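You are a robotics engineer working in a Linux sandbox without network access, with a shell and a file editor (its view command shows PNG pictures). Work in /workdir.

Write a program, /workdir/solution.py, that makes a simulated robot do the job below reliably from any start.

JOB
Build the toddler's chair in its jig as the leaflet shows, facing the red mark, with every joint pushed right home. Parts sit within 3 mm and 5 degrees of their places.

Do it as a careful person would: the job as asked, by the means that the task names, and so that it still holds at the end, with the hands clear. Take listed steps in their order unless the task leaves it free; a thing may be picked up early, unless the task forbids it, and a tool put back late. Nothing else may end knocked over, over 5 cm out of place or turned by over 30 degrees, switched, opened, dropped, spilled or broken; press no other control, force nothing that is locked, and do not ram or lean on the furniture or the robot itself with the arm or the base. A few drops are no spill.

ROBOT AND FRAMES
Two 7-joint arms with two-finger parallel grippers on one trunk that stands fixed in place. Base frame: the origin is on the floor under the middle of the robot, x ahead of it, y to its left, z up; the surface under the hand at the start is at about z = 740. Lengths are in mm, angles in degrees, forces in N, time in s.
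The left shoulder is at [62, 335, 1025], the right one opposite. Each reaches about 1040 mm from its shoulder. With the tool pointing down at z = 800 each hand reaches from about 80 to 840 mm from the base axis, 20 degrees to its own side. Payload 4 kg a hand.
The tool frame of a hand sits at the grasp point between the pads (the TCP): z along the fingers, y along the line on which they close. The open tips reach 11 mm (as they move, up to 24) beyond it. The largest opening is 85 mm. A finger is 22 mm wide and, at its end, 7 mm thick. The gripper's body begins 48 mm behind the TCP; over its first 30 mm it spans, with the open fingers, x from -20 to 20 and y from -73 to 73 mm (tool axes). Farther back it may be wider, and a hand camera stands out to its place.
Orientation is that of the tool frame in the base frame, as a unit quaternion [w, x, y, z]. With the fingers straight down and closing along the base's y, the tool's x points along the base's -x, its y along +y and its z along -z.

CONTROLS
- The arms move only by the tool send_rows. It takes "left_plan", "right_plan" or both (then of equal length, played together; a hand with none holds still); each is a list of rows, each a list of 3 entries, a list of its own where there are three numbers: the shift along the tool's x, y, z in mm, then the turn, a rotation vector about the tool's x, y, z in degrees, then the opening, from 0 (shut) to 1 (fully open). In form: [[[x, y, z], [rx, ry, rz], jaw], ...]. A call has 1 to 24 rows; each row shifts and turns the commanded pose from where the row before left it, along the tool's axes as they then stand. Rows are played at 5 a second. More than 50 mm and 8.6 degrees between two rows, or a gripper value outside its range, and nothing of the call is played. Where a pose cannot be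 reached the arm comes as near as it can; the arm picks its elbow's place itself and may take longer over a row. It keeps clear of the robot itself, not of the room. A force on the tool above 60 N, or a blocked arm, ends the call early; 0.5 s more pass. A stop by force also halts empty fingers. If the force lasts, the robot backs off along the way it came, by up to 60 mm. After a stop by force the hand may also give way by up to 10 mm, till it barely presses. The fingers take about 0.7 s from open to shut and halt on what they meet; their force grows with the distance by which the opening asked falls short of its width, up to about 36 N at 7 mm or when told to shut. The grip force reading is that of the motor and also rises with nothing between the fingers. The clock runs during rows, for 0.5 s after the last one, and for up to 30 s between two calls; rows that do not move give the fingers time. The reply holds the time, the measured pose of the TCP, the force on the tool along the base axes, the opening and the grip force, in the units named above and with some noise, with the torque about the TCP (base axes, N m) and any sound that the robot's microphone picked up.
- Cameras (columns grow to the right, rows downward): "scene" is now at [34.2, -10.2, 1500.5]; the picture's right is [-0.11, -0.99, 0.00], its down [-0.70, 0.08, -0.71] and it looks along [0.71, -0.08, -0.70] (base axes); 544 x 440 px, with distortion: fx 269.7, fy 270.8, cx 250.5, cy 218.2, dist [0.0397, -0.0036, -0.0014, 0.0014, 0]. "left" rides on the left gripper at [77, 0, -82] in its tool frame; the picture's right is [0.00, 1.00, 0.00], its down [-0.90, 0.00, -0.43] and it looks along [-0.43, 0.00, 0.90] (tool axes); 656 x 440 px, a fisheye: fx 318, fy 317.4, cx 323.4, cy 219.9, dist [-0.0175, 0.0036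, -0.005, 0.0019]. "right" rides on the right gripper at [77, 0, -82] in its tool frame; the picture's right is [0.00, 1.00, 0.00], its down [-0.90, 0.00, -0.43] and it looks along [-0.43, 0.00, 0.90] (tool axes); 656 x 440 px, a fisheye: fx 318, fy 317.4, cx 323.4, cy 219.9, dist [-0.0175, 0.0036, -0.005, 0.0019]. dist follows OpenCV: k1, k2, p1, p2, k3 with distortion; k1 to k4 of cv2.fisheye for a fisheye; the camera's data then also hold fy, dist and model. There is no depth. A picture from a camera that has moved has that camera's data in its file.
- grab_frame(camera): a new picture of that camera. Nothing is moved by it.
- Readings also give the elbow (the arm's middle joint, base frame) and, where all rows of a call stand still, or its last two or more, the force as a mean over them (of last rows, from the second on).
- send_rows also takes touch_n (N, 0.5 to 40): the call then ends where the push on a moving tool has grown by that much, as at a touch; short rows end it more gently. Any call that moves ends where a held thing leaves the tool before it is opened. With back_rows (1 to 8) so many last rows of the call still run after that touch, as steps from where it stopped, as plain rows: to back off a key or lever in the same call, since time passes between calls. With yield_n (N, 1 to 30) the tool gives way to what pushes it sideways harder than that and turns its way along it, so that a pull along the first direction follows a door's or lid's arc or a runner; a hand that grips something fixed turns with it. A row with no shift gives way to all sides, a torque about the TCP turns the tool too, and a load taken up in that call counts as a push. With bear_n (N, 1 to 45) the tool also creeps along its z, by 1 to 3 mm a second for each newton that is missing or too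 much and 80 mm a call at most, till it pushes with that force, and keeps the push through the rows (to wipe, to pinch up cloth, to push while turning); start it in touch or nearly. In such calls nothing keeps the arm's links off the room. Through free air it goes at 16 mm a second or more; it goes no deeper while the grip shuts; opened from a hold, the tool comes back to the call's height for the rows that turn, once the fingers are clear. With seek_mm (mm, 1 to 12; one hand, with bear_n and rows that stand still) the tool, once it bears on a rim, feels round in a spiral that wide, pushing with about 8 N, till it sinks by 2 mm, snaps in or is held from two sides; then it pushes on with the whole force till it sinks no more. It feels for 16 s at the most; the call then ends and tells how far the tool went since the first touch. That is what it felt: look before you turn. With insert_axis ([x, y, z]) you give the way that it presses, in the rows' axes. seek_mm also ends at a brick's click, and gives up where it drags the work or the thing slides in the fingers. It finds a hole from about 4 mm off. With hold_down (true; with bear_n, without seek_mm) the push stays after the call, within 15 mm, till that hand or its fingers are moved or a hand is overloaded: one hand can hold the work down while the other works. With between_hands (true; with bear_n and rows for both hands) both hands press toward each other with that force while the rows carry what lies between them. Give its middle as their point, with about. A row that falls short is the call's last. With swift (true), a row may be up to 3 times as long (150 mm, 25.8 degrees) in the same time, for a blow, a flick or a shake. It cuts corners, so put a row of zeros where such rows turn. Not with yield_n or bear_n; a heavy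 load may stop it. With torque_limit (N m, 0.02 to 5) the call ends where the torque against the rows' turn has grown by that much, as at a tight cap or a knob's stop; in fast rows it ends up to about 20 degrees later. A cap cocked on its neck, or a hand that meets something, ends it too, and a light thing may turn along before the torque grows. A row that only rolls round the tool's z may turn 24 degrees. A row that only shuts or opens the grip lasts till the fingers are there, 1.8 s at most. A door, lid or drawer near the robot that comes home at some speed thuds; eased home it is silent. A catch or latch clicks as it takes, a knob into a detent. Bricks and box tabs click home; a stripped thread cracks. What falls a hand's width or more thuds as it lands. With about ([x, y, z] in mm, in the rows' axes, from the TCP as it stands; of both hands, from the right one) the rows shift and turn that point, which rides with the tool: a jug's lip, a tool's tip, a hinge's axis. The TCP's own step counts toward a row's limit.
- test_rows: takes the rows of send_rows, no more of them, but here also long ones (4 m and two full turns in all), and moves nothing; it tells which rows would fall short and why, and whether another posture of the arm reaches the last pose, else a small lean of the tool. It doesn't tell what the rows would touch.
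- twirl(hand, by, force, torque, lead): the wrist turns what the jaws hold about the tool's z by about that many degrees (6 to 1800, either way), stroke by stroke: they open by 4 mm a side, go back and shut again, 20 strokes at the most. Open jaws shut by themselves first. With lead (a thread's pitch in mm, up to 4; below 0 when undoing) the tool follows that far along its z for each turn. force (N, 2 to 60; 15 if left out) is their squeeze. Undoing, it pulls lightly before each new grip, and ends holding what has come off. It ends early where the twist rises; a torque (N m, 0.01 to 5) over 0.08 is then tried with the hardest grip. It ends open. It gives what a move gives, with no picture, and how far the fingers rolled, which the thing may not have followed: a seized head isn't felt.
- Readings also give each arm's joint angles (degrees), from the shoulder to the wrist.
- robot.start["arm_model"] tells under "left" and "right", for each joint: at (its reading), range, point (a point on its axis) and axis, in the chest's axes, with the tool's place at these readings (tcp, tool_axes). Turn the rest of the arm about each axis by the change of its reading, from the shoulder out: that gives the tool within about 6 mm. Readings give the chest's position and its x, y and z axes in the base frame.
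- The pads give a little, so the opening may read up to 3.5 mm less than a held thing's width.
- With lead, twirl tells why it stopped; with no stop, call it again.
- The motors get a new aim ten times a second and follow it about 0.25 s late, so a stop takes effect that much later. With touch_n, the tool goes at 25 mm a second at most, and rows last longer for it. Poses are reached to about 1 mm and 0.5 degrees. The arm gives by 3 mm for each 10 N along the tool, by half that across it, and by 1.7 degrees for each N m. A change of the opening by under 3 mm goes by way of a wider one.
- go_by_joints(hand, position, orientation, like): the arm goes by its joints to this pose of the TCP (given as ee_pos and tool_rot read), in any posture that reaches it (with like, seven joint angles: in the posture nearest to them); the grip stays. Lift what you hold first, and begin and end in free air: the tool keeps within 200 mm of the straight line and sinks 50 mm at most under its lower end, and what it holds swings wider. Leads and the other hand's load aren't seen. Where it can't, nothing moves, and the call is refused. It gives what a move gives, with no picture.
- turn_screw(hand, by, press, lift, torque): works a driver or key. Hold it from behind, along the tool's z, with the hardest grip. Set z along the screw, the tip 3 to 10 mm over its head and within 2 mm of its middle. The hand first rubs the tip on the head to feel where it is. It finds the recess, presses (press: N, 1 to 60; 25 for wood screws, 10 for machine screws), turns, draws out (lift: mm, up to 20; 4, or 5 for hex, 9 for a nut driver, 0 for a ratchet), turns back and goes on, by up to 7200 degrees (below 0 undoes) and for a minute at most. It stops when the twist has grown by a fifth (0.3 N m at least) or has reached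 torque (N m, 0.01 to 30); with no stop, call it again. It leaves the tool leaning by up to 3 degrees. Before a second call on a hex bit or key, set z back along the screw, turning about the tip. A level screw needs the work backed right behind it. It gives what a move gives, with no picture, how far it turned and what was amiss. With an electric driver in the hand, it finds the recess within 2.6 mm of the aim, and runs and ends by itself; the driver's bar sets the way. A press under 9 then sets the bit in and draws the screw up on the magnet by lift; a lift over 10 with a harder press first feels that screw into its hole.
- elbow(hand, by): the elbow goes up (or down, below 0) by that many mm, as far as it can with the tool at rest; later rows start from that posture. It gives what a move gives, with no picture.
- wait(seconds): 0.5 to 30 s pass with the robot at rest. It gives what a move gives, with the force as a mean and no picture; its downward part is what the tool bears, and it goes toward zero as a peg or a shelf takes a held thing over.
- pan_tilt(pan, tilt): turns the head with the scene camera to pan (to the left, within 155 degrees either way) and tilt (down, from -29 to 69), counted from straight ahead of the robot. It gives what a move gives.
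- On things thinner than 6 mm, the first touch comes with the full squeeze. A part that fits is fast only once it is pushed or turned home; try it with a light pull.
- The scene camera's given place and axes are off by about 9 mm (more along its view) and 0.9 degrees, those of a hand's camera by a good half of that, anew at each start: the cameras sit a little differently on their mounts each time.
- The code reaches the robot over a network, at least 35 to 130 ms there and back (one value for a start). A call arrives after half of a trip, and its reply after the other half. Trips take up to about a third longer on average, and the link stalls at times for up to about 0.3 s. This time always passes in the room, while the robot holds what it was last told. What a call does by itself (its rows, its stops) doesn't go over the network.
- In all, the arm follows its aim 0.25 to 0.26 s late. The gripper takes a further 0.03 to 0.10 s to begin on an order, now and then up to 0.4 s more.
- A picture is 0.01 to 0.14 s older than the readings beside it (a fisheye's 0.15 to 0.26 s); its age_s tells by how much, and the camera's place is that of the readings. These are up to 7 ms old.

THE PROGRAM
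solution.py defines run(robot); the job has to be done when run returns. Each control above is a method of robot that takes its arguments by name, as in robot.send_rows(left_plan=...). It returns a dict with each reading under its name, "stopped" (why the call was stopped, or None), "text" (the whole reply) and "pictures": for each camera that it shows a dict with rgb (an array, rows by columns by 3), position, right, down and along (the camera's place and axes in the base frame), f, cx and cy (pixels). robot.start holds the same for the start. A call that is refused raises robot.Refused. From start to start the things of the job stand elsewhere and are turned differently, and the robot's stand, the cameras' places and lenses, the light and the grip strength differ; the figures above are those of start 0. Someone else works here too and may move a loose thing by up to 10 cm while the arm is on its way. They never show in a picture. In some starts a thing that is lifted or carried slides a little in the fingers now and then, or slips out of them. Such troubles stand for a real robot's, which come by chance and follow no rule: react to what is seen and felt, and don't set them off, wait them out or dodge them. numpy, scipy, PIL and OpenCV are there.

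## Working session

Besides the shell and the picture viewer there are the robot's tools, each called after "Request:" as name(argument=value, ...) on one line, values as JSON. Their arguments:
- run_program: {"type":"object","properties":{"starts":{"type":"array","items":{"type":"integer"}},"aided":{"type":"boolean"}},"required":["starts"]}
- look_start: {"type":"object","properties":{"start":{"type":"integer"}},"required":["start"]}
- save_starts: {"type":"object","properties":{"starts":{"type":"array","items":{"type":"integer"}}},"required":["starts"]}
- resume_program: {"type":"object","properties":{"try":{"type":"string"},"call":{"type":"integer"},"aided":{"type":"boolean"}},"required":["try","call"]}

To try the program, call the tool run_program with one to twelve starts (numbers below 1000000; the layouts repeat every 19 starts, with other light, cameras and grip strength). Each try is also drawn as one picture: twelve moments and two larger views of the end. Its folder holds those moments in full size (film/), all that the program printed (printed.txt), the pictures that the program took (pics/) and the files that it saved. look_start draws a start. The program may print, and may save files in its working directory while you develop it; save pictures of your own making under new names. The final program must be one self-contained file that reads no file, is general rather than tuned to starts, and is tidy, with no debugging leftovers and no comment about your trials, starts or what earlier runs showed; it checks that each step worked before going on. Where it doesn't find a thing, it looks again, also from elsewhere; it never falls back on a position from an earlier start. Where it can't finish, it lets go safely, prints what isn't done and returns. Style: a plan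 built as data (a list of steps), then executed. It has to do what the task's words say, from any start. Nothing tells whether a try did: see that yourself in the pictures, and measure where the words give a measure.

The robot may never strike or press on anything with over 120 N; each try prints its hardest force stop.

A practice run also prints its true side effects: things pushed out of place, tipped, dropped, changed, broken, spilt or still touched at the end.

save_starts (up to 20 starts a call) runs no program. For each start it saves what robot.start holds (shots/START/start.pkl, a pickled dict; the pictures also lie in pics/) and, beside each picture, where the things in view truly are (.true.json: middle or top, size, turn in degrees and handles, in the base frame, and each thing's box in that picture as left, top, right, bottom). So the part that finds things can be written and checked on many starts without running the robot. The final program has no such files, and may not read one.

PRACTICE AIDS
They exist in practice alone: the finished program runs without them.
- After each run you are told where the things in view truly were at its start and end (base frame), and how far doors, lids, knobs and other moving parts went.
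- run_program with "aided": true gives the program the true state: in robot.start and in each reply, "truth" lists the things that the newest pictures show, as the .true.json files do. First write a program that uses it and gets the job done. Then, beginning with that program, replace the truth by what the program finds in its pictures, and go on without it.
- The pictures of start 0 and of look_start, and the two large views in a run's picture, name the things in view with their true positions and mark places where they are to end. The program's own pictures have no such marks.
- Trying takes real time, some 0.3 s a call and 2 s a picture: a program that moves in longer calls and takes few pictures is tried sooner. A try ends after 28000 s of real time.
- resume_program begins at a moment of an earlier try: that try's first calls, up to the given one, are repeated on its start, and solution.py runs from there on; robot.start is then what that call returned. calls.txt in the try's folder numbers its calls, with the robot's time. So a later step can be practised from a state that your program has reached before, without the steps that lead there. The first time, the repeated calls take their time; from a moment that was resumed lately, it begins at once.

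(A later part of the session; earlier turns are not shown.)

```bash
cd /workdir && cat src/e_reach.py src/f_hand.py
```

```text
# ---------------------------------------------------------------------------- reach and room

SIDE = {"left": 1, "right": -1}
UPPER_ARM, FOREARM, WRIST_TO_TCP = 420.8, 314.3, 309.5
JOINT_LIMITS = np.array([165, 120, 165, 140, 168, 113, 166])
TRUNK_RADIUS = 175.0
DOWN = turn(y=180)


def shoulder_of(side):
    return np.array([60.0, 330.0 * side, 1024.8])


def joints_for(side, tool, swivel=0.0):
    """Joint angles for a tool pose with the elbow swung out by swivel; None if out of range."""
    wrist = tool[:3, 3] - WRIST_TO_TCP * tool[:3, 2] - shoulder_of(side)
    span = norm(wrist)
    if not 280 < span < UPPER_ARM + FOREARM - 4:
        return None
    ahead = wrist / span
    above = unit(UP - ahead * ahead[2])
    outward = side * unit(np.array([-ahead[1], ahead[0], 0.0]))
    along = (UPPER_ARM ** 2 + span ** 2 - FOREARM ** 2) / (2 * span)
    swung = above * np.cos(np.radians(swivel)) + outward * np.sin(np.radians(swivel))
    elbow = ahead * along + swung * np.sqrt(UPPER_ARM ** 2 - along ** 2)
    angles, axes = [], np.eye(3)
    for link in (elbow, wrist - elbow, tool[:3, 2]):
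        x, y, z = link @ axes
        bend = -1 if not angles and x < 0 else 1
        angles += [np.degrees(np.arctan2(bend * y, bend * x)), bend * np.degrees(np.arctan2(np.hypot(x, y), z))]
        axes = axes @ (turn(z=angles[-2]) @ turn(y=angles[-1]))[:3, :3]
    x, y, _ = -tool[:3, 0] @ axes
    joints = np.array(angles + [np.degrees(np.arctan2(y, x))]) * [-side, 1, side, 1, side, 1, side]
    return joints if (abs(joints) < JOINT_LIMITS).all() and joints[5] > 14 else None


def arm_at(side, joints):
    """The tool pose and points along the arm's links at these joint angles."""
    q = joints * np.array([-side, 1, side, 1, side, 1, side])
    pose, points = shift(*shoulder_of(side)), []
    for i, (length, bare) in enumerate(((UPPER_ARM, 1), (FOREARM, 1), (WRIST_TO_TCP, 0.4))):
        pose = pose @ turn(z=q[2 * i]) @ turn(y=q[2 * i + 1])
        points.append(apply(pose, np.outer(np.linspace(0, bare * length, 8), UP)))
        pose = pose @ shift(z=length)
    return pose @ turn(z=q[6] + 180), np.vstack(points)


@functools.cache
def hand_shape(opening):
    """Fingers, housing and cameras in the tool frame."""
    ring = [(41 * np.cos(a), 41 * np.sin(a)) for a in np.radians(np.arange(22.5, 360, 45))]
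    housing = [prism(ring, -210, -95), box((-58, -30), 18, (-126, -80)),
               box((62, 96), 18, (-120, -80)), box((30, 70), 8, (-128, -100)),
               box((35, 78), 47, (-178, -126))]
    return Shape(finger_pieces(opening) + housing, 8)


@functools.cache
def probes_of(shape):
    return np.vstack([shape.corners, shape.edge_points, shape.skin[::2]])


@functools.lru_cache(256)
def bounds_of(shape, pose_bytes):
    corners = apply(np.frombuffer(pose_bytes).reshape(4, 4), shape.corners)
    return corners.min(0), corners.max(0)


def gap_to(points, bodies, most=40.0):
    """The least distance from the points to the bodies, up to most."""
    columns = np.ascontiguousarray(points.T)
    low, high = columns.min(1), columns.max(1)
    bounds = np.reshape([bounds_of(body.shape, body.pose.tobytes()) for body in bodies], (-1, 2, 3))
    apart = np.maximum(bounds[:, 0] - high, low - bounds[:, 1]).max(1)
    for body, bound in zip(bodies, apart):
        if bound < max(most, 0):
            shape, back = body.shape, inverse(body.pose)
            local = back[:3, :3] @ columns + back[:3, 3:]
            near = np.maximum(shape.low[:, None] - local, local - shape.high[:, None]).max(0) < most
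            if near.any():
                most = min(most, float(shape.distance(local[:, near].T).min()))
    return most


def looking_at(target, distance, heading, slant):
    """The tool pose whose camera looks at target toward heading, slant off the vertical."""
    return shift(*target) @ turn(z=heading) @ turn(y=-slant) @ DOWN @ shift(z=-distance) @ inverse(CAMERA)


# ---------------------------------------------------------------------------- moving

class Trouble(Exception):
    """A step went wrong in a way that a new look and a new plan may mend."""


class Stuck(Trouble):
    """A step went wrong in a way that is likely to come again."""


class Refused(Trouble):
    """The robot did not take a call."""


class Slipped(Trouble):
    """The held part has left the fingers; body is where it last was."""

    def __init__(self, body):
        super().__init__(f"the {body.kind} slipped out of the fingers")
        self.body = body


@dataclass(eq=False)
class Stance:
    """A tool pose with the joint angles that reach it."""
    tool: np.ndarray
    joints: np.ndarray


class Room:
    """What is known to be where, and the robot's latest readings."""

    def __init__(self, robot):
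        self.robot, self.readings = robot, robot.start
        self.jig, self.rack, self.rack_home, self.views = None, None, None, []
        self.bodies, self.loose, self.lost, self.holders = [], [], [], []
        self.built, self.done, self.stops, self.misses, self.vain_searches = {}, set(), [], [], 0
        self.hands = [Hand(self, name) for name in ("right", "left")]

    def call(self, control, **arguments):
        try:
            reply = getattr(self.robot, control)(**arguments)
        except self.robot.Refused as refusal:
            raise Refused(f"{control} was refused: {refusal}") from None
        if "time_s" in reply:
            self.readings = reply
        return reply

    def besides(self, *bodies):
        return [body for body in self.bodies if body not in bodies]

    def group_of(self, holder):
        """The rack or the stand, and the parts that stand in it, the farthest first."""
        held = [body for body in self.loose
                if body is not holder and lean_of(body.pose) < 5 and holder.distance(body.pose[:3, 3]) < 3]
        return [holder, *sorted(held, key=lambda body: -body.middle[0])]

    def remove(self, body):
        self.bodies, self.loose, self.lost = ([other for other in bodies if other is not body]
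                                              for bodies in (self.bodies, self.loose, self.lost))
        self.built = {name: other for name, other in self.built.items() if other is not body}

    def lay(self, body):
        self.bodies.append(body)
        self.loose.append(body)

    def lose(self, body):
        self.remove(body)
        self.lost.append(body)

    def gap(self, points, bodies, most=40.0):
        return gap_to(points, bodies, min(most, points[:, 2].min() - TABLE_Z))


class Hand:
    """One arm with its gripper and camera. load is the held part, placed in the tool frame."""

    def __init__(self, room, name):
        self.room, self.name, self.side = room, name, SIDE[name]
        self.mount = Mount()
        self.rest = np.array([-20.0 * (self.side > 0), -10, 0, 105, 0, 85, 0])
        self.aim, self.jaw, self.load = self.tool, self.opening / 85, None

    def reading(self, what):
        return np.array(self.room.readings[f"{self.name}_{what}"], float)

    @property
    def tool(self):
        pose = shift(*self.reading("ee_pos"))
        pose[:3, :3] = Rotation.from_quat(np.roll(self.reading("tool_rot"), -1)).as_matrix()
        return pose

    @property
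    def joints(self):
        return self.reading("joint angles")

    @property
    def opening(self):
        return float(np.clip(self.reading("opening"), 0, 85))

    @property
    def held(self):
        return self.load.at(self.tool @ self.load.pose)

    @property
    def other(self):
        return next(hand for hand in self.room.hands if hand is not self)

    def stance(self, tool):
        """A stance for the tool pose with the elbow as high as may be; None if out of reach."""
        if norm(tool[:3, 3] - WRIST_TO_TCP * tool[:3, 2] - shoulder_of(self.side)) < UPPER_ARM + FOREARM:
            for swivel in (0, -20, 20, -40):
                joints = joints_for(self.side, tool, swivel)
                if joints is not None:
                    return Stance(tool, joints)
        return None

    def arm_gap(self, joints, bodies, other_joints):
        """How far the arm's links stay from the bodies, the table, the trunk and the other arm."""
        (tool, links), (other_tool, others) = arm_at(self.side, joints), arm_at(-self.side, other_joints)
        palms = [apply(pose, [[0, 0, -110], [0, 0, -50]]) for pose in (tool, other_tool)]
        girth = np.r_[np.full(len(links), 55), 110, 80]
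        apart = norm(np.vstack([links, palms[0]])[:, None] - np.vstack([others, palms[1]]), axis=2)
        return min(self.room.gap(links, bodies, 120) - 60, norm(links[:, :2], axis=1).min() - TRUNK_RADIUS,
                   (apart - girth - girth[:, None]).min())

    def probes(self):
        points = probes_of(hand_shape(round(self.opening)))
        return np.vstack([points, apply(self.load.pose, probes_of(self.load.shape))]) if self.load else points

    def gap_at(self, joints):
        """How far the arm, the hand and its load stay from everything else at these joint angles."""
        return min(self.room.gap(apply(arm_at(self.side, joints)[0], self.probes()), self.room.bodies),
                   self.arm_gap(joints, self.room.bodies, self.other.joints))

    def _move(self, control, **arguments):
        """Makes a call that moves this hand and tells whether it ended at a touch."""
        stopped = self.room.call(control, **arguments)["stopped"]
        if stopped:
            self.aim = self.tool
        if self.load and (self.opening < 3 or "left the tool" in (stopped or "")):
            fallen, self.load = self.held, None
            raise Slipped(fallen)
        if stopped and "touch_n" not in arguments:
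            raise Trouble(stopped)
        return bool(stopped)

    def rows(self, rows, **options):
        return self._move("send_rows", **{f"{self.name}_plan": rows}, **options)

    def line(self, goal, step=25.0, **options):
        """Moves the tool straight to goal; tells whether a touch ended the move."""
        start = self.aim
        way, twist = goal[:3, 3] - start[:3, 3], turn_of(inverse(start) @ goal)
        count = int(min(24, max(norm(way) / step, norm(twist) / 4) + 1))
        rows = [[(way @ (start @ turn(*twist * i / count))[:3, :3] / count).tolist(),
                 (twist / count).tolist(), self.jaw] for i in range(count)]
        touched = self.rows(rows, **options)
        share = (self.tool[:3, 3] - start[:3, 3]) @ way / (way @ way + 1e-6) if touched else 1.0
        self.aim = shift(*way * share) @ start @ turn(*twist * np.clip(share, 0, 1))
        return touched

    def grip(self, opening):
        """Sets the fingers to an opening in mm; zero grips as hard as they can."""
        if abs(self.jaw - opening / 85) > 0.01:
            self.jaw = opening / 85
            self.rows([[[0, 0, 0], [0, 0, 0], self.jaw]] * 2)

    def hone(self, goal, tolerance):
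        """Corrects what the last move fell short of goal."""
        for _ in range(2):
            error = goal[:3, 3] - self.tool[:3, 3]
            if norm(error) > tolerance:
                self.line(shift(*error) @ self.aim @ turn(*turn_of(inverse(self.tool) @ goal)))

    def swing(self, stance):
        """Goes to a stance along a straight line in the joint angles."""
        quaternion = np.roll(Rotation.from_matrix(stance.tool[:3, :3]).as_quat(), 1)
        self._move("go_by_joints", hand=self.name, position=stance.tool[:3, 3].tolist(),
                   orientation=quaternion.tolist(), like=stance.joints.tolist())
        self.aim = stance.tool

    def travel(self, goal):
        for refusals in range(4):
            route = next(itertools.islice(Router(self).routes(goal), 3 * refusals, None), None)
            if route is None:
                break
            with contextlib.suppress(Refused):
                for stance in route:
                    self.swing(stance)
                return
        raise Refused(f"the {self.name} arm has no clear way")

    def park(self):
        """Takes the arm up and back, out of the other's way."""
        joints = np.r_[self.rest[:6], np.clip(self.joints[6], -150, 150)]
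        if abs(joints - self.joints).max() > 12:
            self.travel(Stance(arm_at(self.side, joints)[0], joints))

    def view_of(self, picture):
        view = View(picture, self.mount, self.tool, self.opening)
        if self.other.load:
            view.blockers.append(Body("hand", hand_shape(round(self.other.opening)), self.other.tool))
        return view

    def look(self):
        """A picture taken after the arm has come to rest."""
        self.room.call("wait", seconds=0.5)
        return self.view_of(self.room.call("grab_frame", camera=self.name)["pictures"][self.name])


class Router:
    """Finds ways for an arm, as lists of joint angles, that keep clear of everything known."""

    def __init__(self, hand):
        self.hand, self.probes, self.gap = hand, hand.probes(), functools.cache(hand.gap_at)

    def tool(self, joints):
        return arm_at(self.hand.side, joints)[0]

    def clear(self, start, end, slope):
        """Whether the gap grows by slope per mm of way from both ends, till it is ample."""
        ends = [apply(self.tool(joints), self.probes) for joints in (start, end)]
        length = max(norm(ends[1] - ends[0], axis=1).max(), 2 * abs(np.subtract(end, start)).max())
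        shares = np.linspace(0, 1, int(length / 12) + 3)[1:-1]
        first, last = (min(0.7 * self.gap(joints), self.gap(joints)) - 1 for joints in (start, end))
        needs = np.minimum(first + slope * length * shares, last + slope * length * (1 - shares))
        return all(self.gap(tuple(start + share * np.subtract(end, start))) > min(need, 25)
                   for share, need in zip(shares, needs))

    def raised(self, joints, height):
        """The joint angles with the tool that much higher: straight up if it can, else from the shoulder."""
        stance = self.hand.stance(shift(z=height) @ self.tool(joints))
        if stance and abs(stance.joints - joints).max() < 60:
            return stance.joints
        return np.clip(joints + height / 10 * np.array([0, -1, 0, 0.5, 0, 0.5, 0]), -JOINT_LIMITS, JOINT_LIMITS)

    def arcs(self, first, last):
        """The straight way, and ever higher ones."""
        marks = first, (first + last) / 2, last
        floors = [self.tool(joints)[2, 3] for joints in marks]
        options = [[]] + [[self.raised(joints, by)] for by in (40, 90) for joints in (first, last)]
        for level in max(floors[::2]) + np.array([5, 50, 110, 180, 260]):
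            a, b, c = (self.raised(joints, max(0, level - floor)) for joints, floor in zip(marks, floors))
            options += [[a], [c], [b], [a, c], [a, b, c]]
        for slope, stops in itertools.product((0.15, 0.03), options):
            path = [tuple(joints) for joints in (first, *stops, last)]
            if all(self.gap(joints) > 8 for joints in path[1:-1]):
                if all(self.clear(start, end, slope) for start, end in zip(path, path[1:])):
                    yield stops

    def detours(self, first, last):
        """Ways found by random steps from both ends."""
        chance, ends = np.random.default_rng(2), (first, last)
        trees = [[[tuple(end)]] for end in ends]
        for i in range(600):
            own, other = trees[i % 2], trees[1 - i % 2]
            path = own[chance.integers(len(own))][:3]
            step = chance.normal([0, -4, 0, 0, 0, 0, 0], [8, 6, 3, 8, 8, 10, 12]) * chance.uniform(0.2, 1.6)
            joints = tuple(path[-1] + step + chance.uniform(0, 0.6) ** 2 * (ends[1 - i % 2] - path[-1]))
            bent = (np.abs(joints) < JOINT_LIMITS).all() and min(joints[3], joints[5]) > 14
            over_table = not self.hand.load or self.tool(joints)[0, 3] > min(self.tool(end)[0, 3] for end in ends) - 20
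            if bent and over_table and self.gap(joints) > 8 and self.clear(path[-1], joints, 0.03):
                own.append(path + [joints])
                for rest in other[:1] + other[:0:-1][:4]:
                    if self.clear(joints, rest[-1], 0.03):
                        stops = (path + [joints] + rest[::-1])[1:-1]
                        yield np.array(stops[::-1] if i % 2 else stops)

    def stages(self, start, end):
        """The robot bends a swing to keep a load from tilting; short stages hold it to the way that was checked."""
        ups = [self.tool(start + share * (end - start))[2, :3] for share in np.linspace(0, 1, 5)]
        tilt = np.degrees(norm(ups - unit(np.linspace(ups[0], ups[-1], 5)), axis=1).max())
        return np.linspace(start, end, int(np.sqrt(tilt / 3.5)) + 2 if self.hand.load else 2)[1:]

    def routes(self, goal):
        """Lists of stances that lead to goal, the best first."""
        ends = self.hand.joints, goal.joints
        for stops in itertools.chain(self.arcs(*ends), self.detours(*ends)):
            path = [ends[0], *stops, ends[1]]
            stops = [joints for start, end in zip(path, path[1:]) for joints in self.stages(start, end)]
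            yield [Stance(self.tool(joints), joints) for joints in stops[:-1]] + [goal]
```

```bash
cd /workdir && cat src/h_grasp.py
```

```text
# ---------------------------------------------------------------------------- choosing grasps

ACROSS = {"x": turn(z=90), "y": np.eye(4), "z": turn(x=90)}

# For each kind: the axes across which it is gripped and its width there; then, each with its cost,
# the spots along its x, those along its z, and how far the pads reach past the spot.
RAIL_HOLDS = [("y", 18, {0: 0, 25: 2, 50: 6}, {17: 0}, {12: 0, 4: 2, -4: 4}),
              ("z", 34, {0: 0, 58: 7}, {17: 0}, {5: 0, 0: 2})]
HOLDS = {
    "leg": [("xy", 38, {0: 0}, {102: 0, 120: 2, 65: 3, 28: 3}, {14: 0, -4: 4})],
    "plain rail": RAIL_HOLDS,
    "pinned rail": RAIL_HOLDS,
    "board": [("y", 56, {0: 0, 15: 3, 35: 8, 65: 16}, {8: 0}, {5: 0, 1: 1.5})],
    "peg": [("xy", 12, {0: 0}, {39: 0, 15: 0, 47: 2, 7: 2}, {8: 0, 3: 1}),
            ("z", 54, {0: 8}, {27: 0}, {4: 0})],
    "post": [("xy", 28, {0: 0}, {152: 0, 110: 3, 75: 6}, {10: 0, -2: 4})],
    "slat": [("y", 8, {0: 0, 12: 1, 24: 2, 36: 4}, {19: 0}, {12: 0, 2: 2}),
             ("z", 24, {0: 0, 20: 2, 40: 4}, {19: 0}, {1.5: 0, -2: 4})],
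    "top rail": [("y", 24, {0: 0, 20: 1, 40: 4}, {26: 0}, {16: 0, 2: 2}),
                 ("z", 52, {0: 0, 20: 3}, {26: 0}, {8: 0, 0: 2})],
}
LEAST_GAP = 1.0
ASIDE, SHOVE = "aside", "shove"


@dataclass(eq=False)
class Step:
    """One part to be set in one place."""
    name: str
    kind: str
    place: np.ndarray   # in the plan: from the middle of the jig's plate
    depth: float        # how far the part sinks from meeting its joint till it is home
    early: float = 0.0  # how far short of home the fingers may let go where they have no room

    def in_jig(self, jig):
        return replace(self, place=jig.pose @ shift(z=PLATE) @ self.place)


@dataclass(eq=False)
class Grasp:
    """The tool's pose in the frame of a part, and the part's width there."""
    pose: np.ndarray
    width: float
    cost: float = 0.0


@dataclass(eq=False)
class Approach:
    """The hand looks from lookout, swings to entry, goes straight to tool and leaves by exit."""
    lookout: Stance
    entry: Stance
    tool: np.ndarray
    exit: np.ndarray
    opening: float
    cost: float


@dataclass(eq=False)
class Carry:
    """One hand takes one part to the place of a step."""
    hand: Hand
    body: Body
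    grasp: Grasp
    skew: tuple
    pick: Approach
    step: Step
    put: Approach


@functools.cache
def grasps_of(kind):
    grasps = []
    for axes, width, along_x, along_z, bites in HOLDS[kind]:
        probes = probes_of(hand_shape(width - 8))
        behind_pads = probes[probes[:, 2] < finger_reach(width) - 47]
        along_x = {sign * x: cost for x, cost in along_x.items() for sign in (1, -1)}
        pitches = np.arange(0, 360, 7.5)
        for axis, x, z, bite, pitch, flip in itertools.product(axes, along_x, along_z, bites, pitches, (0, 180)):
            skew = np.radians(abs((pitch + 45) % 90 - 45))
            tip = (bite - 11 * np.sin(skew)) / np.cos(skew)
            pose = shift(x, 0, z) @ ACROSS[axis] @ turn(y=pitch) @ turn(z=flip) @ shift(z=tip - finger_reach(width))
            if SHAPES[kind].distance(apply(pose, behind_pads)).min() > 0:
                grasps.append(Grasp(pose, width, along_x[x] + along_z[z] + bites[bite]))
    return grasps


def shoves(body, middle, direction, z):
    """Grasps that set the finger tips, at height z, just before a body, to shove it along a line through middle."""
    across = body.pose[:3, 1] * np.sign(body.pose[0, 1])
    square = np.degrees(np.arctan2(across[1], across[0])) if lean_of(body.pose) < 5 else 0.0
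    slants = (35, 25, 45, 55, 15) if z > TABLE_Z + 10 else (55, 45, 35, 0)
    stances = [(46, 0)] + [(0, heading) for heading in (20, -20, 40, -40, 55, -55, 90, -90)]
    for (width, heading), slant, flip in itertools.product(stances, slants, (90, 270)):
        tool = turn(z=square + heading - 90) @ turn(x=slant) @ turn(z=flip) @ DOWN
        fingers = apply(tool, probes_of(finger_shape(width + 14, 1.5)))
        spot = np.r_[middle[:2], z] - fingers[fingers[:, 2] < fingers[:, 2].min() + 0.1].mean(0) - 170 * direction
        for _ in range(12):
            spot += direction * (gap_to(fingers + spot, [body], 60) - 3)
        if gap_to(fingers[fingers[:, 2] < fingers[:, 2].min() + 25] + spot, [body], 5) < 4:
            yield Grasp(shift(*spot) @ tool, width)


def symmetries(kind):
    """The turns that leave a part as it was."""
    yaws = {"leg": (0,), "post": (0,), "peg": (0, 90, 180, 270)}.get(kind, (0, 180))
    turns = [turn(z=yaw) for yaw in yaws]
    if kind in ("plain rail", "board", "slat", "peg"):
        turns += [pose @ shift(z=SHAPES[kind].high[2]) @ turn(x=180) for pose in turns]
    return turns


def slant_of(tool):
    """The angle between the fingers and straight down."""
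    return 180 - lean_of(tool)


def way_out(hand, tool, body, opening, bodies):
    """The pose straight back from tool where the fingers are clear of body, and the least gap so far."""
    probes, between = probes_of(hand_shape(round(opening))), probes_of(finger_shape(0))
    upward = [unit(UP - tool[2, 1] * tool[:3, 1])] if abs(tool[2, 1]) < 0.7 else []
    for direction in upward + [-tool[:3, 2]]:
        gap = 15.0
        for distance in range(0, 110, 6):
            pose = shift(*direction * distance) @ tool
            gap = hand.room.gap(apply(pose, probes), bodies, gap)
            if gap < LEAST_GAP or gap_to(apply(pose, probes), [body], 5) < LEAST_GAP:
                break
            if gap_to(apply(pose, between), [body], 15) > 10:
                if hand.stance(pose):
                    return pose, gap
                break
    return None, 0.0


def stance_near(hand, tool, bodies):
    """A stance at the tool pose, drawn toward the shoulder or the wrist as far as reach and room demand."""
    inward, back = unit((shoulder_of(hand.side) - tool[:3, 3]) * [1, 1, 0]), tool[:3, 2] * [-1, -1, 0]
    for offset in (0 * inward, 20 * inward, 40 * inward, 50 * back, 70 * inward, 100 * back):
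        stance = hand.stance(shift(*offset) @ tool)
        if stance and hand.room.gap(apply(stance.tool, probes_of(hand_shape(85))), bodies, 10) > 8:
            return stance
    return None


def approach(hand, lookout, entry, tool, leave, opening, gap, bodies):
    """The approach by these poses, if the arm can take them all in one posture."""
    stances = [stance_near(hand, lookout, bodies), *map(hand.stance, (entry, tool, leave))]
    if not all(stances):
        return None
    joints = np.array([stance.joints for stance in stances])
    if np.ptp(joints, axis=0).max() > 60 or min(hand.arm_gap(q, bodies, hand.other.rest) for q in joints[::2]) < 10:
        return None
    strain = max(0.0, (abs(joints) - JOINT_LIMITS).max() + 10) + max(0.0, 28 - joints[1:, 3].min())
    return Approach(stances[0], stances[1], tool, leave, opening, 8 / (gap + 1) + strain / 8)


def pick_approach(hand, body, grasp, skew):
    """With a skew, a roll and a yaw, the fingers close aslant, and the part rights itself between them."""
    square = body.pose @ grasp.pose
    spot, axis = apply(square, [0, 0, 15]), unit(square[[1, 0, 2], 1] * [1, -1, 0])
    tool = shift(*spot) @ turn(z=skew[1]) @ turn(*skew[0] * axis) @ shift(*-spot) @ square
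    if not hand.stance(tool):
        return None
    bodies = hand.room.besides(body)
    for spare, cost in ((14, 0), (7, 3)):
        opening = min(85.0, grasp.width + spare + 0.5 * norm(skew))
        entry, gap = way_out(hand, tool, body, opening, bodies)
        if entry is not None:
            rise = max(40.0, TABLE_Z + LEG_HEIGHT + 45 - entry[2, 3])
            lifted = shift(z=TENON + 12 if body.kind == "post" else 42) @ tool
            way = approach(hand, shift(z=rise) @ entry, entry, tool, lifted, opening, gap, bodies)
            missed = sum(max(offset_of(tool, miss)) < 20 for miss in hand.room.misses)
            return way and replace(way, cost=way.cost + cost + 8 * missed)
    return None


def put_approach(hand, step, grasp, bodies):
    """The approach that takes a part so held as near to home as the hand has room to go."""
    home, opening = step.place @ grasp.pose, grasp.width + 6
    entry = shift(z=step.depth + 6) @ home
    if not hand.stance(entry):
        return None
    probes = apply(home, probes_of(hand_shape(round(opening))))
    early, gap = None, 15.0
    for height in np.linspace(step.depth + 6, 0, 23):
        here = hand.room.gap(probes + height * UP, bodies, gap)
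        if here < (3 if step.kind == "slat" else LEAST_GAP):
            break
        early, gap = height, here
    if early is None or early > step.early:
        return None
    tool = shift(z=early) @ home
    leave, _ = way_out(hand, tool, part(step.kind, shift(z=early) @ step.place), opening, bodies)
    if leave is None:
        return None
    if abs(tool[2, 1]) < 0.7 and entry[2, 3] > leave[2, 3]:
        leave = entry
    # A peg comes by way of the seat's middle, from where it cannot fall off the table.
    by = (hand.room.jig.middle - step.place[:3, 3]) * [1, 0.6, 0] * (step.kind == "peg" and step.name != ASIDE)
    way = approach(hand, shift(*by + 30 * UP) @ entry, entry, tool, leave, opening, gap, bodies)
    return way and replace(way, cost=way.cost + slant_of(tool) / 10 + early / 6)


def free_places(room, body):
    """Places in the stand or on the table, easy to reach, where a part can be set down for a new grip."""
    others = room.besides(body)
    for holder, yaw in itertools.product(room.holders, (0, 90, 180, 270)):
        if holder.kind == body.kind and not any(holder.overlaps(other) for other in others if other in room.loose):
            depth = TABLE_Z + STAND_HEIGHT - holder.pose[2, 3]
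            yield Step(ASIDE, body.kind, holder.pose @ turn(z=yaw), depth, depth - 18)
    attitudes = [] if body.kind in ("post", "peg") else [np.eye(4)]
    if lean_of(body.pose) > 45:
        sides = [turn(x=90), turn(x=-90)] + ([turn(y=90), turn(y=-90)] if body.kind in SQUARE else [turn(x=180)])
        attitudes.append(max(sides, key=lambda side: side[2, :3] @ body.pose[2, :3]))
    relief, (x, y, _) = Relief(others), room.jig.middle
    clearance = cv2.distanceTransform(np.uint8(relief.heights < TABLE_Z + 1), cv2.DIST_L2, 3)
    spots = np.array([(x + dx, y + dy) for dx in range(-130, 200, 10) for dy in range(-540, 481, 10)])
    for attitude, yaw, side in itertools.product(attitudes, (90, 0, 180, 270, 45, 135, 225, 315), (1, -1)):
        pose = resting(body.kind, turn(z=yaw) @ attitude, TABLE_Z).pose
        outlines = spots[:, None] + apply(pose, body.shape.edge_points[::3])[:, :2]
        gaps = sample(clearance, outlines - relief.ORIGIN).min(1) * (outlines[..., 0].min(1) > x - 155)
        handy = [500, 280 * side * np.sign(body.middle[1] - y)]
        best = np.argmax(np.where(gaps > 12, 8 * np.minimum(gaps, 55) - norm(spots - handy, axis=1), -np.inf))
        if gaps[best] > 12:
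            yield Step(ASIDE, body.kind, shift(*spots[best]) @ pose, 4, 4)


def skews_of(body):
    """The rolls and yaws by which the fingers may close askew on a part."""
    upright = lean_of(body.pose) < 8
    most = {"post": 0, "peg": 0, "slat": 0, "leg": 10, "board": 15}.get(body.kind, 35) if upright else 30
    rolls = [(roll, 0) for roll in range(-most, most + 1, 5 if upright else 10)]
    return rolls + ([] if upright else list(itertools.product((-20, 0, 20), (-25, 25))))


@contextlib.contextmanager
def imagined(bodies, move):
    """Takes the bodies to be moved, for the time being."""
    poses = [body.pose for body in bodies]
    for body in bodies:
        body.pose = move @ body.pose
    try:
        yield
    finally:
        for body, pose in zip(bodies, poses):
            body.pose = pose


class Planner:
    """Chooses the hand, the part and the grasp for a step."""

    def __init__(self, room):
        self.room, self.picks = room, {}

    def pick(self, hand, body, grasp, skew):
        key = hand, body.pose.tobytes(), grasp, skew
        if key not in self.picks:
            self.picks[key] = pick_approach(hand, body, grasp, skew)
        return self.picks[key]

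    def direct(self, step, parts):
        """The cheapest way for one hand to carry one of the parts to the step's place, or None."""
        room = self.room
        put_for = functools.cache(lambda hand, same, grasp, body: put_approach(hand, same, grasp, room.besides(body)))
        alike = [replace(step, place=step.place @ symmetry) for symmetry in symmetries(step.kind)]
        options = []
        for body, grasp in itertools.product(parts, grasps_of(step.kind)):
            taken = slant_of(body.pose @ grasp.pose)
            for same, hand in itertools.product(alike, room.hands) if taken < 80 else []:
                given = slant_of(same.place @ grasp.pose)
                cost = grasp.cost + taken / 20 + given / 10 + max(0.0, -hand.side * body.middle[1]) / 100
                if given < 95:
                    options += [(cost + abs(roll) / 3 + abs(yaw) / 2, hand, body, grasp, (roll, yaw), same)
                                for roll, yaw in skews_of(body)]
        best, least = None, np.inf
        for cost, hand, body, grasp, skew, same in sorted(options, key=lambda option: option[0]):
            if cost + 2 > least:
                break
            pick = self.pick(hand, body, grasp, skew)
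            put = pick and put_for(hand, same, grasp, body)
            if put:
                total = cost + pick.cost + put.cost + abs(pick.lookout.joints - put.lookout.joints).max() / 120
                if total < least:
                    best, least = Carry(hand, body, grasp, skew, pick, same, put), total
        return best

    def shove(self, body, offset):
        """A carry that shoves the rack or a lying part over the table by offset, or None."""
        room, move = self.room, shift(*offset)
        group = room.group_of(body)
        others, shares = room.besides(*group), np.linspace(0, 1, 12)
        points = np.vstack([apply(member.pose, probes_of(member.shape)) for member in group])
        gaps = [gap_to(points + share * offset, others, 5) for share in shares]
        if min(gaps) < min(gaps[0], 4) - 1:
            return None
        whole, z = joined(group), max(group[-1].middle[2] - 9 * (len(group) == 1), points[:, 2].min() + 3)
        for grasp, hand in itertools.product(shoves(group[-1], body.middle, unit(offset), z), room.hands):
            pick = pick_approach(hand, whole, grasp, (0, 0))
            probes = apply(grasp.pose, probes_of(hand_shape(grasp.width + 14)))
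            if pick and all(gap_to(probes + share * offset + z * UP, others, 5) > 2 for share in shares for z in (0, 25)):
                poses = (move @ pose for pose in (pick.lookout.tool, pick.entry.tool, pick.tool, pick.entry.tool))
                put = approach(hand, *poses, pick.opening, 10, others)
                if put and abs(put.entry.joints - pick.entry.joints).max() < 70:
                    return Carry(hand, body, grasp, (0, 0), pick, Step(SHOVE, body.kind, move @ body.pose, 0), put)
        return None

    def draw_near(self, step):
        """The shortest shove of the rack that brings all its slats well within reach for the step, or None.

        A slat that is gripped aslant wedges in its slot, so the fingers have to reach it squarely.
        """
        rack = self.room.rack
        group = self.room.group_of(rack) if rack and step.kind == "slat" else []
        if len(group) < 2:
            return None
        inward = -rack.pose[:3, 1] * np.sign(rack.pose[0, 1])
        for spare, distance, veer in itertools.product((25, 5), range(40, 240, 20), (0, 8, -8, 16, -16)):
            offset = distance * apply(turn(z=veer), inward)
            carry = self.shove(rack, offset)
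            with imagined(group, shift(*offset - spare * inward)):
                if carry and all(self.direct(step, [slat]) for slat in group[1:]):
                    return carry
        return None

    def by_stop(self, step, parts):
        """A carry to a place from where there is one to the step's place; else into the open."""
        halfway = None
        for body in parts:
            for stop in free_places(self.room, body):
                carry = self.direct(stop, [body])
                with imagined([body], stop.place @ inverse(body.pose)):
                    if carry and self.direct(step, [body]):
                        return carry
                if not any(max(offset_of(stop.place, used)) < 30 for used in self.room.stops):
                    halfway = halfway or carry and (carry, stop)
        if halfway:
            self.room.stops.append(halfway[1].place)
        return halfway and halfway[0]

    def shove_clear(self, parts):
        """A shove that takes a part that cannot be gripped into the open."""
        room, options = self.room, []
        for body, distance, heading in itertools.product(parts, (45, 90), range(0, 360, 20)):
            offset = apply(turn(z=heading), [distance, 0, 0])
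            points = apply(body.pose, probes_of(body.shape)) + offset
            standing = lean_of(body.pose) < 45 and body.kind in SQUARE + ("slat",)
            if not standing and points[:, 0].min() > room.jig.middle[0] - 150:
                far = max(0.0, body.middle[0] + offset[0] - 650)
                options.append((far / 3 - gap_to(points, room.besides(body), 70), body, offset))
        options.sort(key=lambda option: option[0])
        return next(filter(None, (self.shove(body, offset) for _, body, offset in options)), None)

    def carry(self, step, parts):
        """The next carry on the way of one of the parts to the step's place, or None."""
        return (self.direct(step, parts) or self.draw_near(step)
                or self.by_stop(step, parts) or self.shove_clear(parts))
```

```bash
cd /workdir && cat src/i_look.py src/k_plan.py
```

```text
# ---------------------------------------------------------------------------- looking round

# Views over the table: how far beyond the jig, how far to the hand's side of it, and the slant.
SURVEY = {"left": [(-90, 330, 0), (210, 330, -10), (290, 100, -20)],
          "right": [(-140, 0, 5), (-130, 330, 0), (100, 460, 0), (290, 380, -15), (290, 100, -15), (0, 170, 0)]}
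# Close views of the jig: how far before its middle, distance, heading and slant.
CLOSE_VIEWS = [(40, 250, 270, 35), (0, 260, 180, 0), (40, 230, 90, 25)]


def look_from(hand, tools):
    """A list with the view from the first of these tool poses that the hand can safely get to."""
    if not hand.other.load:
        hand.other.park()
    for stance in filter(None, map(hand.stance, tools)):
        if hand.gap_at(stance.joints) > 15:
            with contextlib.suppress(Refused):
                hand.travel(stance)
                return [hand.look()]
    return []


def look_down(hand, x, y, slant=0.0, z=TABLE_Z + 20):
    """A list with a view of a spot from above, as near to that slant as reach and room allow."""
    tries = itertools.product((0, 50, 100), (380, 450, 320, 520), (0, -15, -30))
    return look_from(hand, (looking_at([x, y - np.sign(y) * inward, z], distance, 180, slant + more)
                            for inward, distance, more in tries))


def look_across(hand, target):
    """A list with a view of a spot from the side."""
    x, y, _ = target - shoulder_of(hand.side)
    bearing = np.degrees(np.arctan2(y, x))
    tries = itertools.product((45, 30), (300, 370, 440), (-30, -60, 0), (180, 0))
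    return look_from(hand, (looking_at(target, distance, bearing + hand.side * round_by + over, -slant if over else slant)
                            for slant, distance, round_by, over in tries))


def look_over_table(room, centre):
    return [view for hand in room.hands[::-1] for beyond, aside, slant in SURVEY[hand.name]
            for view in look_down(hand, centre[0] + beyond, centre[1] + hand.side * aside, slant)]


def look_round(room, height):
    """Views of the chair from both sides, aimed at that height over the jig."""
    return [view for hand in room.hands for view in look_across(hand, room.jig.middle + height * UP)]


def survey(room):
    """Finds the jig, calibrates the hand cameras on it, and finds the kit."""
    unseen = Shape([box((300, 1200), 800, (TABLE_Z, TABLE_Z + 220))], 500)
    room.bodies = [Body("unseen", unseen, np.eye(4))]
    views = [hand.view_of(room.robot.start["pictures"][hand.name]) for hand in room.hands]
    jig = find_jig(views) or find_jig(look_over_table(room, (550, 0)))
    if jig is None:
        raise Trouble("the jig is nowhere to be seen")
    for offset in ((0, 0), (60, 50)):
        views += look_over_table(room, jig.middle[:2] + offset)
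        jig = calibrate(jig, views)
        kit = find_kit(views, jig)
        if len(kit) > sum(count for _, count, _ in KIT):
            break
    room.bodies = [jig, find_wall(views, jig), *kit]
    for hand in room.hands:
        for before, distance, heading, slant in CLOSE_VIEWS:
            views += look_from(hand, (looking_at(jig.middle - [before, 0, 0], distance + more, hand.side * heading, slant)
                                      for more in (0, 40, 80)))
    jig.pose = calibrate(jig, views).pose
    for body in kit:
        body.pose = fit(body, views, [2, 2, 0, 0, 0, 2], room.besides(body)).pose
    room.jig, room.views = jig, views
    room.loose = [body for body in kit if body.kind in HOLDS]
    room.holders = [body.at(body.pose) for body in kit if body.kind in ("post", "peg")]
    room.rack = next((body for body in kit if body.kind == "rack"), None)
    room.rack_home = room.rack and room.rack.pose
    note('survey', len(views), len(kit), jig.pose[:3, 3], [h.mount.error for h in room.hands], round(agreement(jig, views)[0], 2))


def still_there(body, views, others, least=0.35):
    """False if the views show that a body is not at or very near its known place."""
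    share, amount = agreement(body, views, others)
    if share > least or amount < 60:
        return True
    return agreement(fit(body, views, [1.5, 1.5, 0.3, 3, 3, 1], others, (3, 2, 2)), views, others)[0] > least + 0.15


def review(room, body, view):
    """Measures a part anew before it is gripped; if it or a neighbour has gone, that counts as lost."""
    others = room.besides(body)
    level = abs(body.pose[2, :3]).max() > 0.9999
    seen = fit(body, [view], [3, 3, 0, 0, 0, 3] if level else [1, 1, 0.2, 0.2, 0.2, 1], others)
    seen = identify(seen, [*room.views, view], others)
    note('seen', off(seen.pose, body.pose), np.round(agreement(seen, [view], others), 2).tolist())
    if seen.kind == body.kind and norm(seen.middle - body.middle) < 8:
        body.pose = seen.pose
    for other in room.loose:
        if norm(other.middle - body.middle) < 230 and not still_there(other, [view], room.besides(other)):
            note('NOT THERE', other.kind, other.middle, agreement(other, [view], room.besides(other)))
            room.lose(other)


def follow_rack(room, views, offset=(0, 0, 0)):
    """Moves the rack and its slats to where the views show them, which is anywhere on the way to offset."""
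    group = room.group_of(room.rack)
    others, whole = room.besides(*group), joined(group)
    guesses = [whole.at(shift(*guess)) for guess in np.linspace(offset, 0, int(norm(offset) / 20 + 1.9))]
    options = [whole] + [settle(guess, views, [12, 15, 0, 0, 0, 12], others, tries=800) for guess in guesses]
    options = [fit(option, views, [2, 2, 0, 0, 0, 2], others) for option in options]
    seen = max(options, key=lambda option: evidence(option, views, others))
    note('rack', off(seen.pose @ room.rack.pose, shift(*offset) @ room.rack.pose), np.round(agreement(seen, views, others), 2).tolist())
    if evidence(seen, views, others) > 25:
        for body in group:
            body.pose = seen.pose @ body.pose


def recover(room, views, centre, half_size):
    """Finds the lost parts in the views, and those that something has moved; of the built ones, only the last few can have moved."""
    doubted = [body for body in room.loose if not still_there(body, views, room.besides(body))]
    doubted += [body for body in list(room.built.values())[-4:] if not still_there(body, views, room.besides(body), 0.25)]
    known = room.besides(*doubted)
    for body in room.lost + doubted:
        if body in doubted: note('NOT THERE', body.kind, body.middle, np.round(agreement(body, views, known), 2).tolist())
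        stays = body in doubted and still_there(body, views, known)
        seen = None if stays else find_stray(body, views, centre, half_size, known)
        if seen:
            note('FOUND', seen.kind, seen.middle, seen.middle - body.middle, 'lean', round(lean_of(seen.pose)), np.round(agreement(seen, views, known), 2).tolist(), truth_off(seen))
            room.remove(body)
            room.lay(seen)
            known.append(seen)
        elif stays or body in room.built.values():
            known.append(body)
        else:
            room.lose(body)
    room.views = views


def search(room):
    """Looks for the lost parts round where they last were, and then over the whole table."""
    x, y, _ = room.lost[0].middle + [60 * room.vain_searches, 0, 0]
    note('== search', room.lost[0].kind, room.lost[0].middle, state=state_of(room))
    hand = room.hands[int(y > room.jig.middle[1])]
    hand.grip(85)
    views = [view for beyond, aside, slant in ((-40, 0, -25), (0, 130, 0), (40, 0, 15), (0, -130, 0))
             for view in look_down(hand, x + beyond, y + aside, slant)]
    if room.rack:
        follow_rack(room, views)
    recover(room, views, (x, y), (300, 300))
    if room.lost:
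        views = views + look_over_table(room, room.jig.middle + 50 * room.vain_searches) + look_round(room, 0)
        recover(room, views, room.jig.middle + [130, 0, 0], (370, 620))
    room.vain_searches = (room.vain_searches + 1) * bool(room.lost)
    if room.lost:
        raise Stuck(f"a {room.lost[0].kind} is nowhere to be seen")


# ---------------------------------------------------------------------------- the plan

Chore = collections.namedtuple("Chore", "name action")

BACK, FRONT, LEFT, RIGHT = HALF_PITCH, -HALF_PITCH, HALF_PITCH, -HALF_PITCH
POST_FOOT = SEAT - TENON
SLAT_FEET = {name: GROOVE_FOOT + i * SLAT_HEIGHT for i, name in enumerate(("lowest", "middle", "highest"))}
MOST_ATTEMPTS = 14


def at(x, y, z, heading):
    return shift(x, y, z) @ turn(z=heading)


PLAN = [
    Chore("finding the kit", lambda room: start(room)),
    Step("back left leg", "leg", at(BACK, LEFT, 0, 180), SOCKET),
    Step("back right leg", "leg", at(BACK, RIGHT, 0, 90), SOCKET),
    Step("front left leg", "leg", at(FRONT, LEFT, 0, 270), SOCKET),
    Step("front right leg", "leg", at(FRONT, RIGHT, 0, 0), SOCKET),
    Step("back rail", "plain rail", at(BACK, 0, RAIL_FOOT, 90), RAIL_HEIGHT),
    Step("front rail", "plain rail", at(FRONT, 0, RAIL_FOOT, 90), RAIL_HEIGHT),
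    Step("left rail", "pinned rail", at(0, LEFT, RAIL_FOOT, 0), RAIL_HEIGHT),
    Step("right rail", "pinned rail", at(0, RIGHT, RAIL_FOOT, 0), RAIL_HEIGHT),
    Step("rear middle board", "board", at(PIN_AT, 0, LEG_HEIGHT, 90), BOARD_HEIGHT, 11),
    Step("front middle board", "board", at(-PIN_AT, 0, LEG_HEIGHT, 90), BOARD_HEIGHT, 11),
    Step("back board", "board", at(BACK, 0, LEG_HEIGHT, 90), BOARD_HEIGHT, 15),
    Step("front board", "board", at(FRONT, 0, LEG_HEIGHT, 90), BOARD_HEIGHT, 15),
    Step("left peg", "peg", at(FRONT, LEFT, RAIL_FOOT, 0), SEAT - RAIL_FOOT, 30),
    Step("right peg", "peg", at(FRONT, RIGHT, RAIL_FOOT, 0), SEAT - RAIL_FOOT, 30),
    Step("left post", "post", at(BACK, LEFT, POST_FOOT, 270), TENON),
    Step("right post", "post", at(BACK, RIGHT, POST_FOOT, 90), TENON),
    *(Step(f"{name} slat", "slat", at(BACK, 0, POST_FOOT + foot, 90), POST_HEIGHT - foot,
           POST_SHOULDER - foot - 20) for name, foot in SLAT_FEET.items()),
    Step("top rail", "top rail", at(BACK, 0, POST_FOOT + POST_SHOULDER, 90),
         POST_HEIGHT - POST_SHOULDER, 11),
    Chore("putting the rack back", put_rack_back),
    Chore("looking the chair over", check_chair),
]


def parts_of_plan(room):
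    return [step.in_jig(room.jig) for step in PLAN if isinstance(step, Step)]


def still_to_do(room):
    return [step for step in PLAN if step.name not in room.built and step.name not in room.done]


def work_on(room, step):
    """Clears up after what went wrong before, or else does the step."""
    empty_hands(room)
    if room.lost:
        search(room)
        take_stock(room)
    elif isinstance(step, Chore):
        step.action(room)
        room.done.add(step.name)
    else:
        carry_out(room, step.in_jig(room.jig))


def withdraw(room):
    """Lets go of everything and takes both hands clear."""
    with contextlib.suppress(Trouble):
        empty_hands(room)
    for hand in room.hands:
        with contextlib.suppress(Trouble):
            if hand.load:
                ease_down(hand)
            hand.park()


def run(robot):
    """Works on the first step that is not done, till all are or one has failed too often."""
    room, attempts = Room(robot), collections.Counter()
    while (steps := still_to_do(room)) and attempts[steps[0]] < MOST_ATTEMPTS:
        attempts[steps[0]] += 1
        try:
            work_on(room, steps[0])
        except Trouble as trouble:
            note(f"TROUBLE {steps[0].name}: {trouble}", room.readings.get('heard') or '')
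            attempts[steps[0]] += 3 * isinstance(trouble, Stuck)
            if isinstance(trouble, Slipped):
                room.lose(trouble.body)
    withdraw(room)
    print(f"Not done: {', '.join(step.name for step in steps)}." if steps else "The chair is built.")
```

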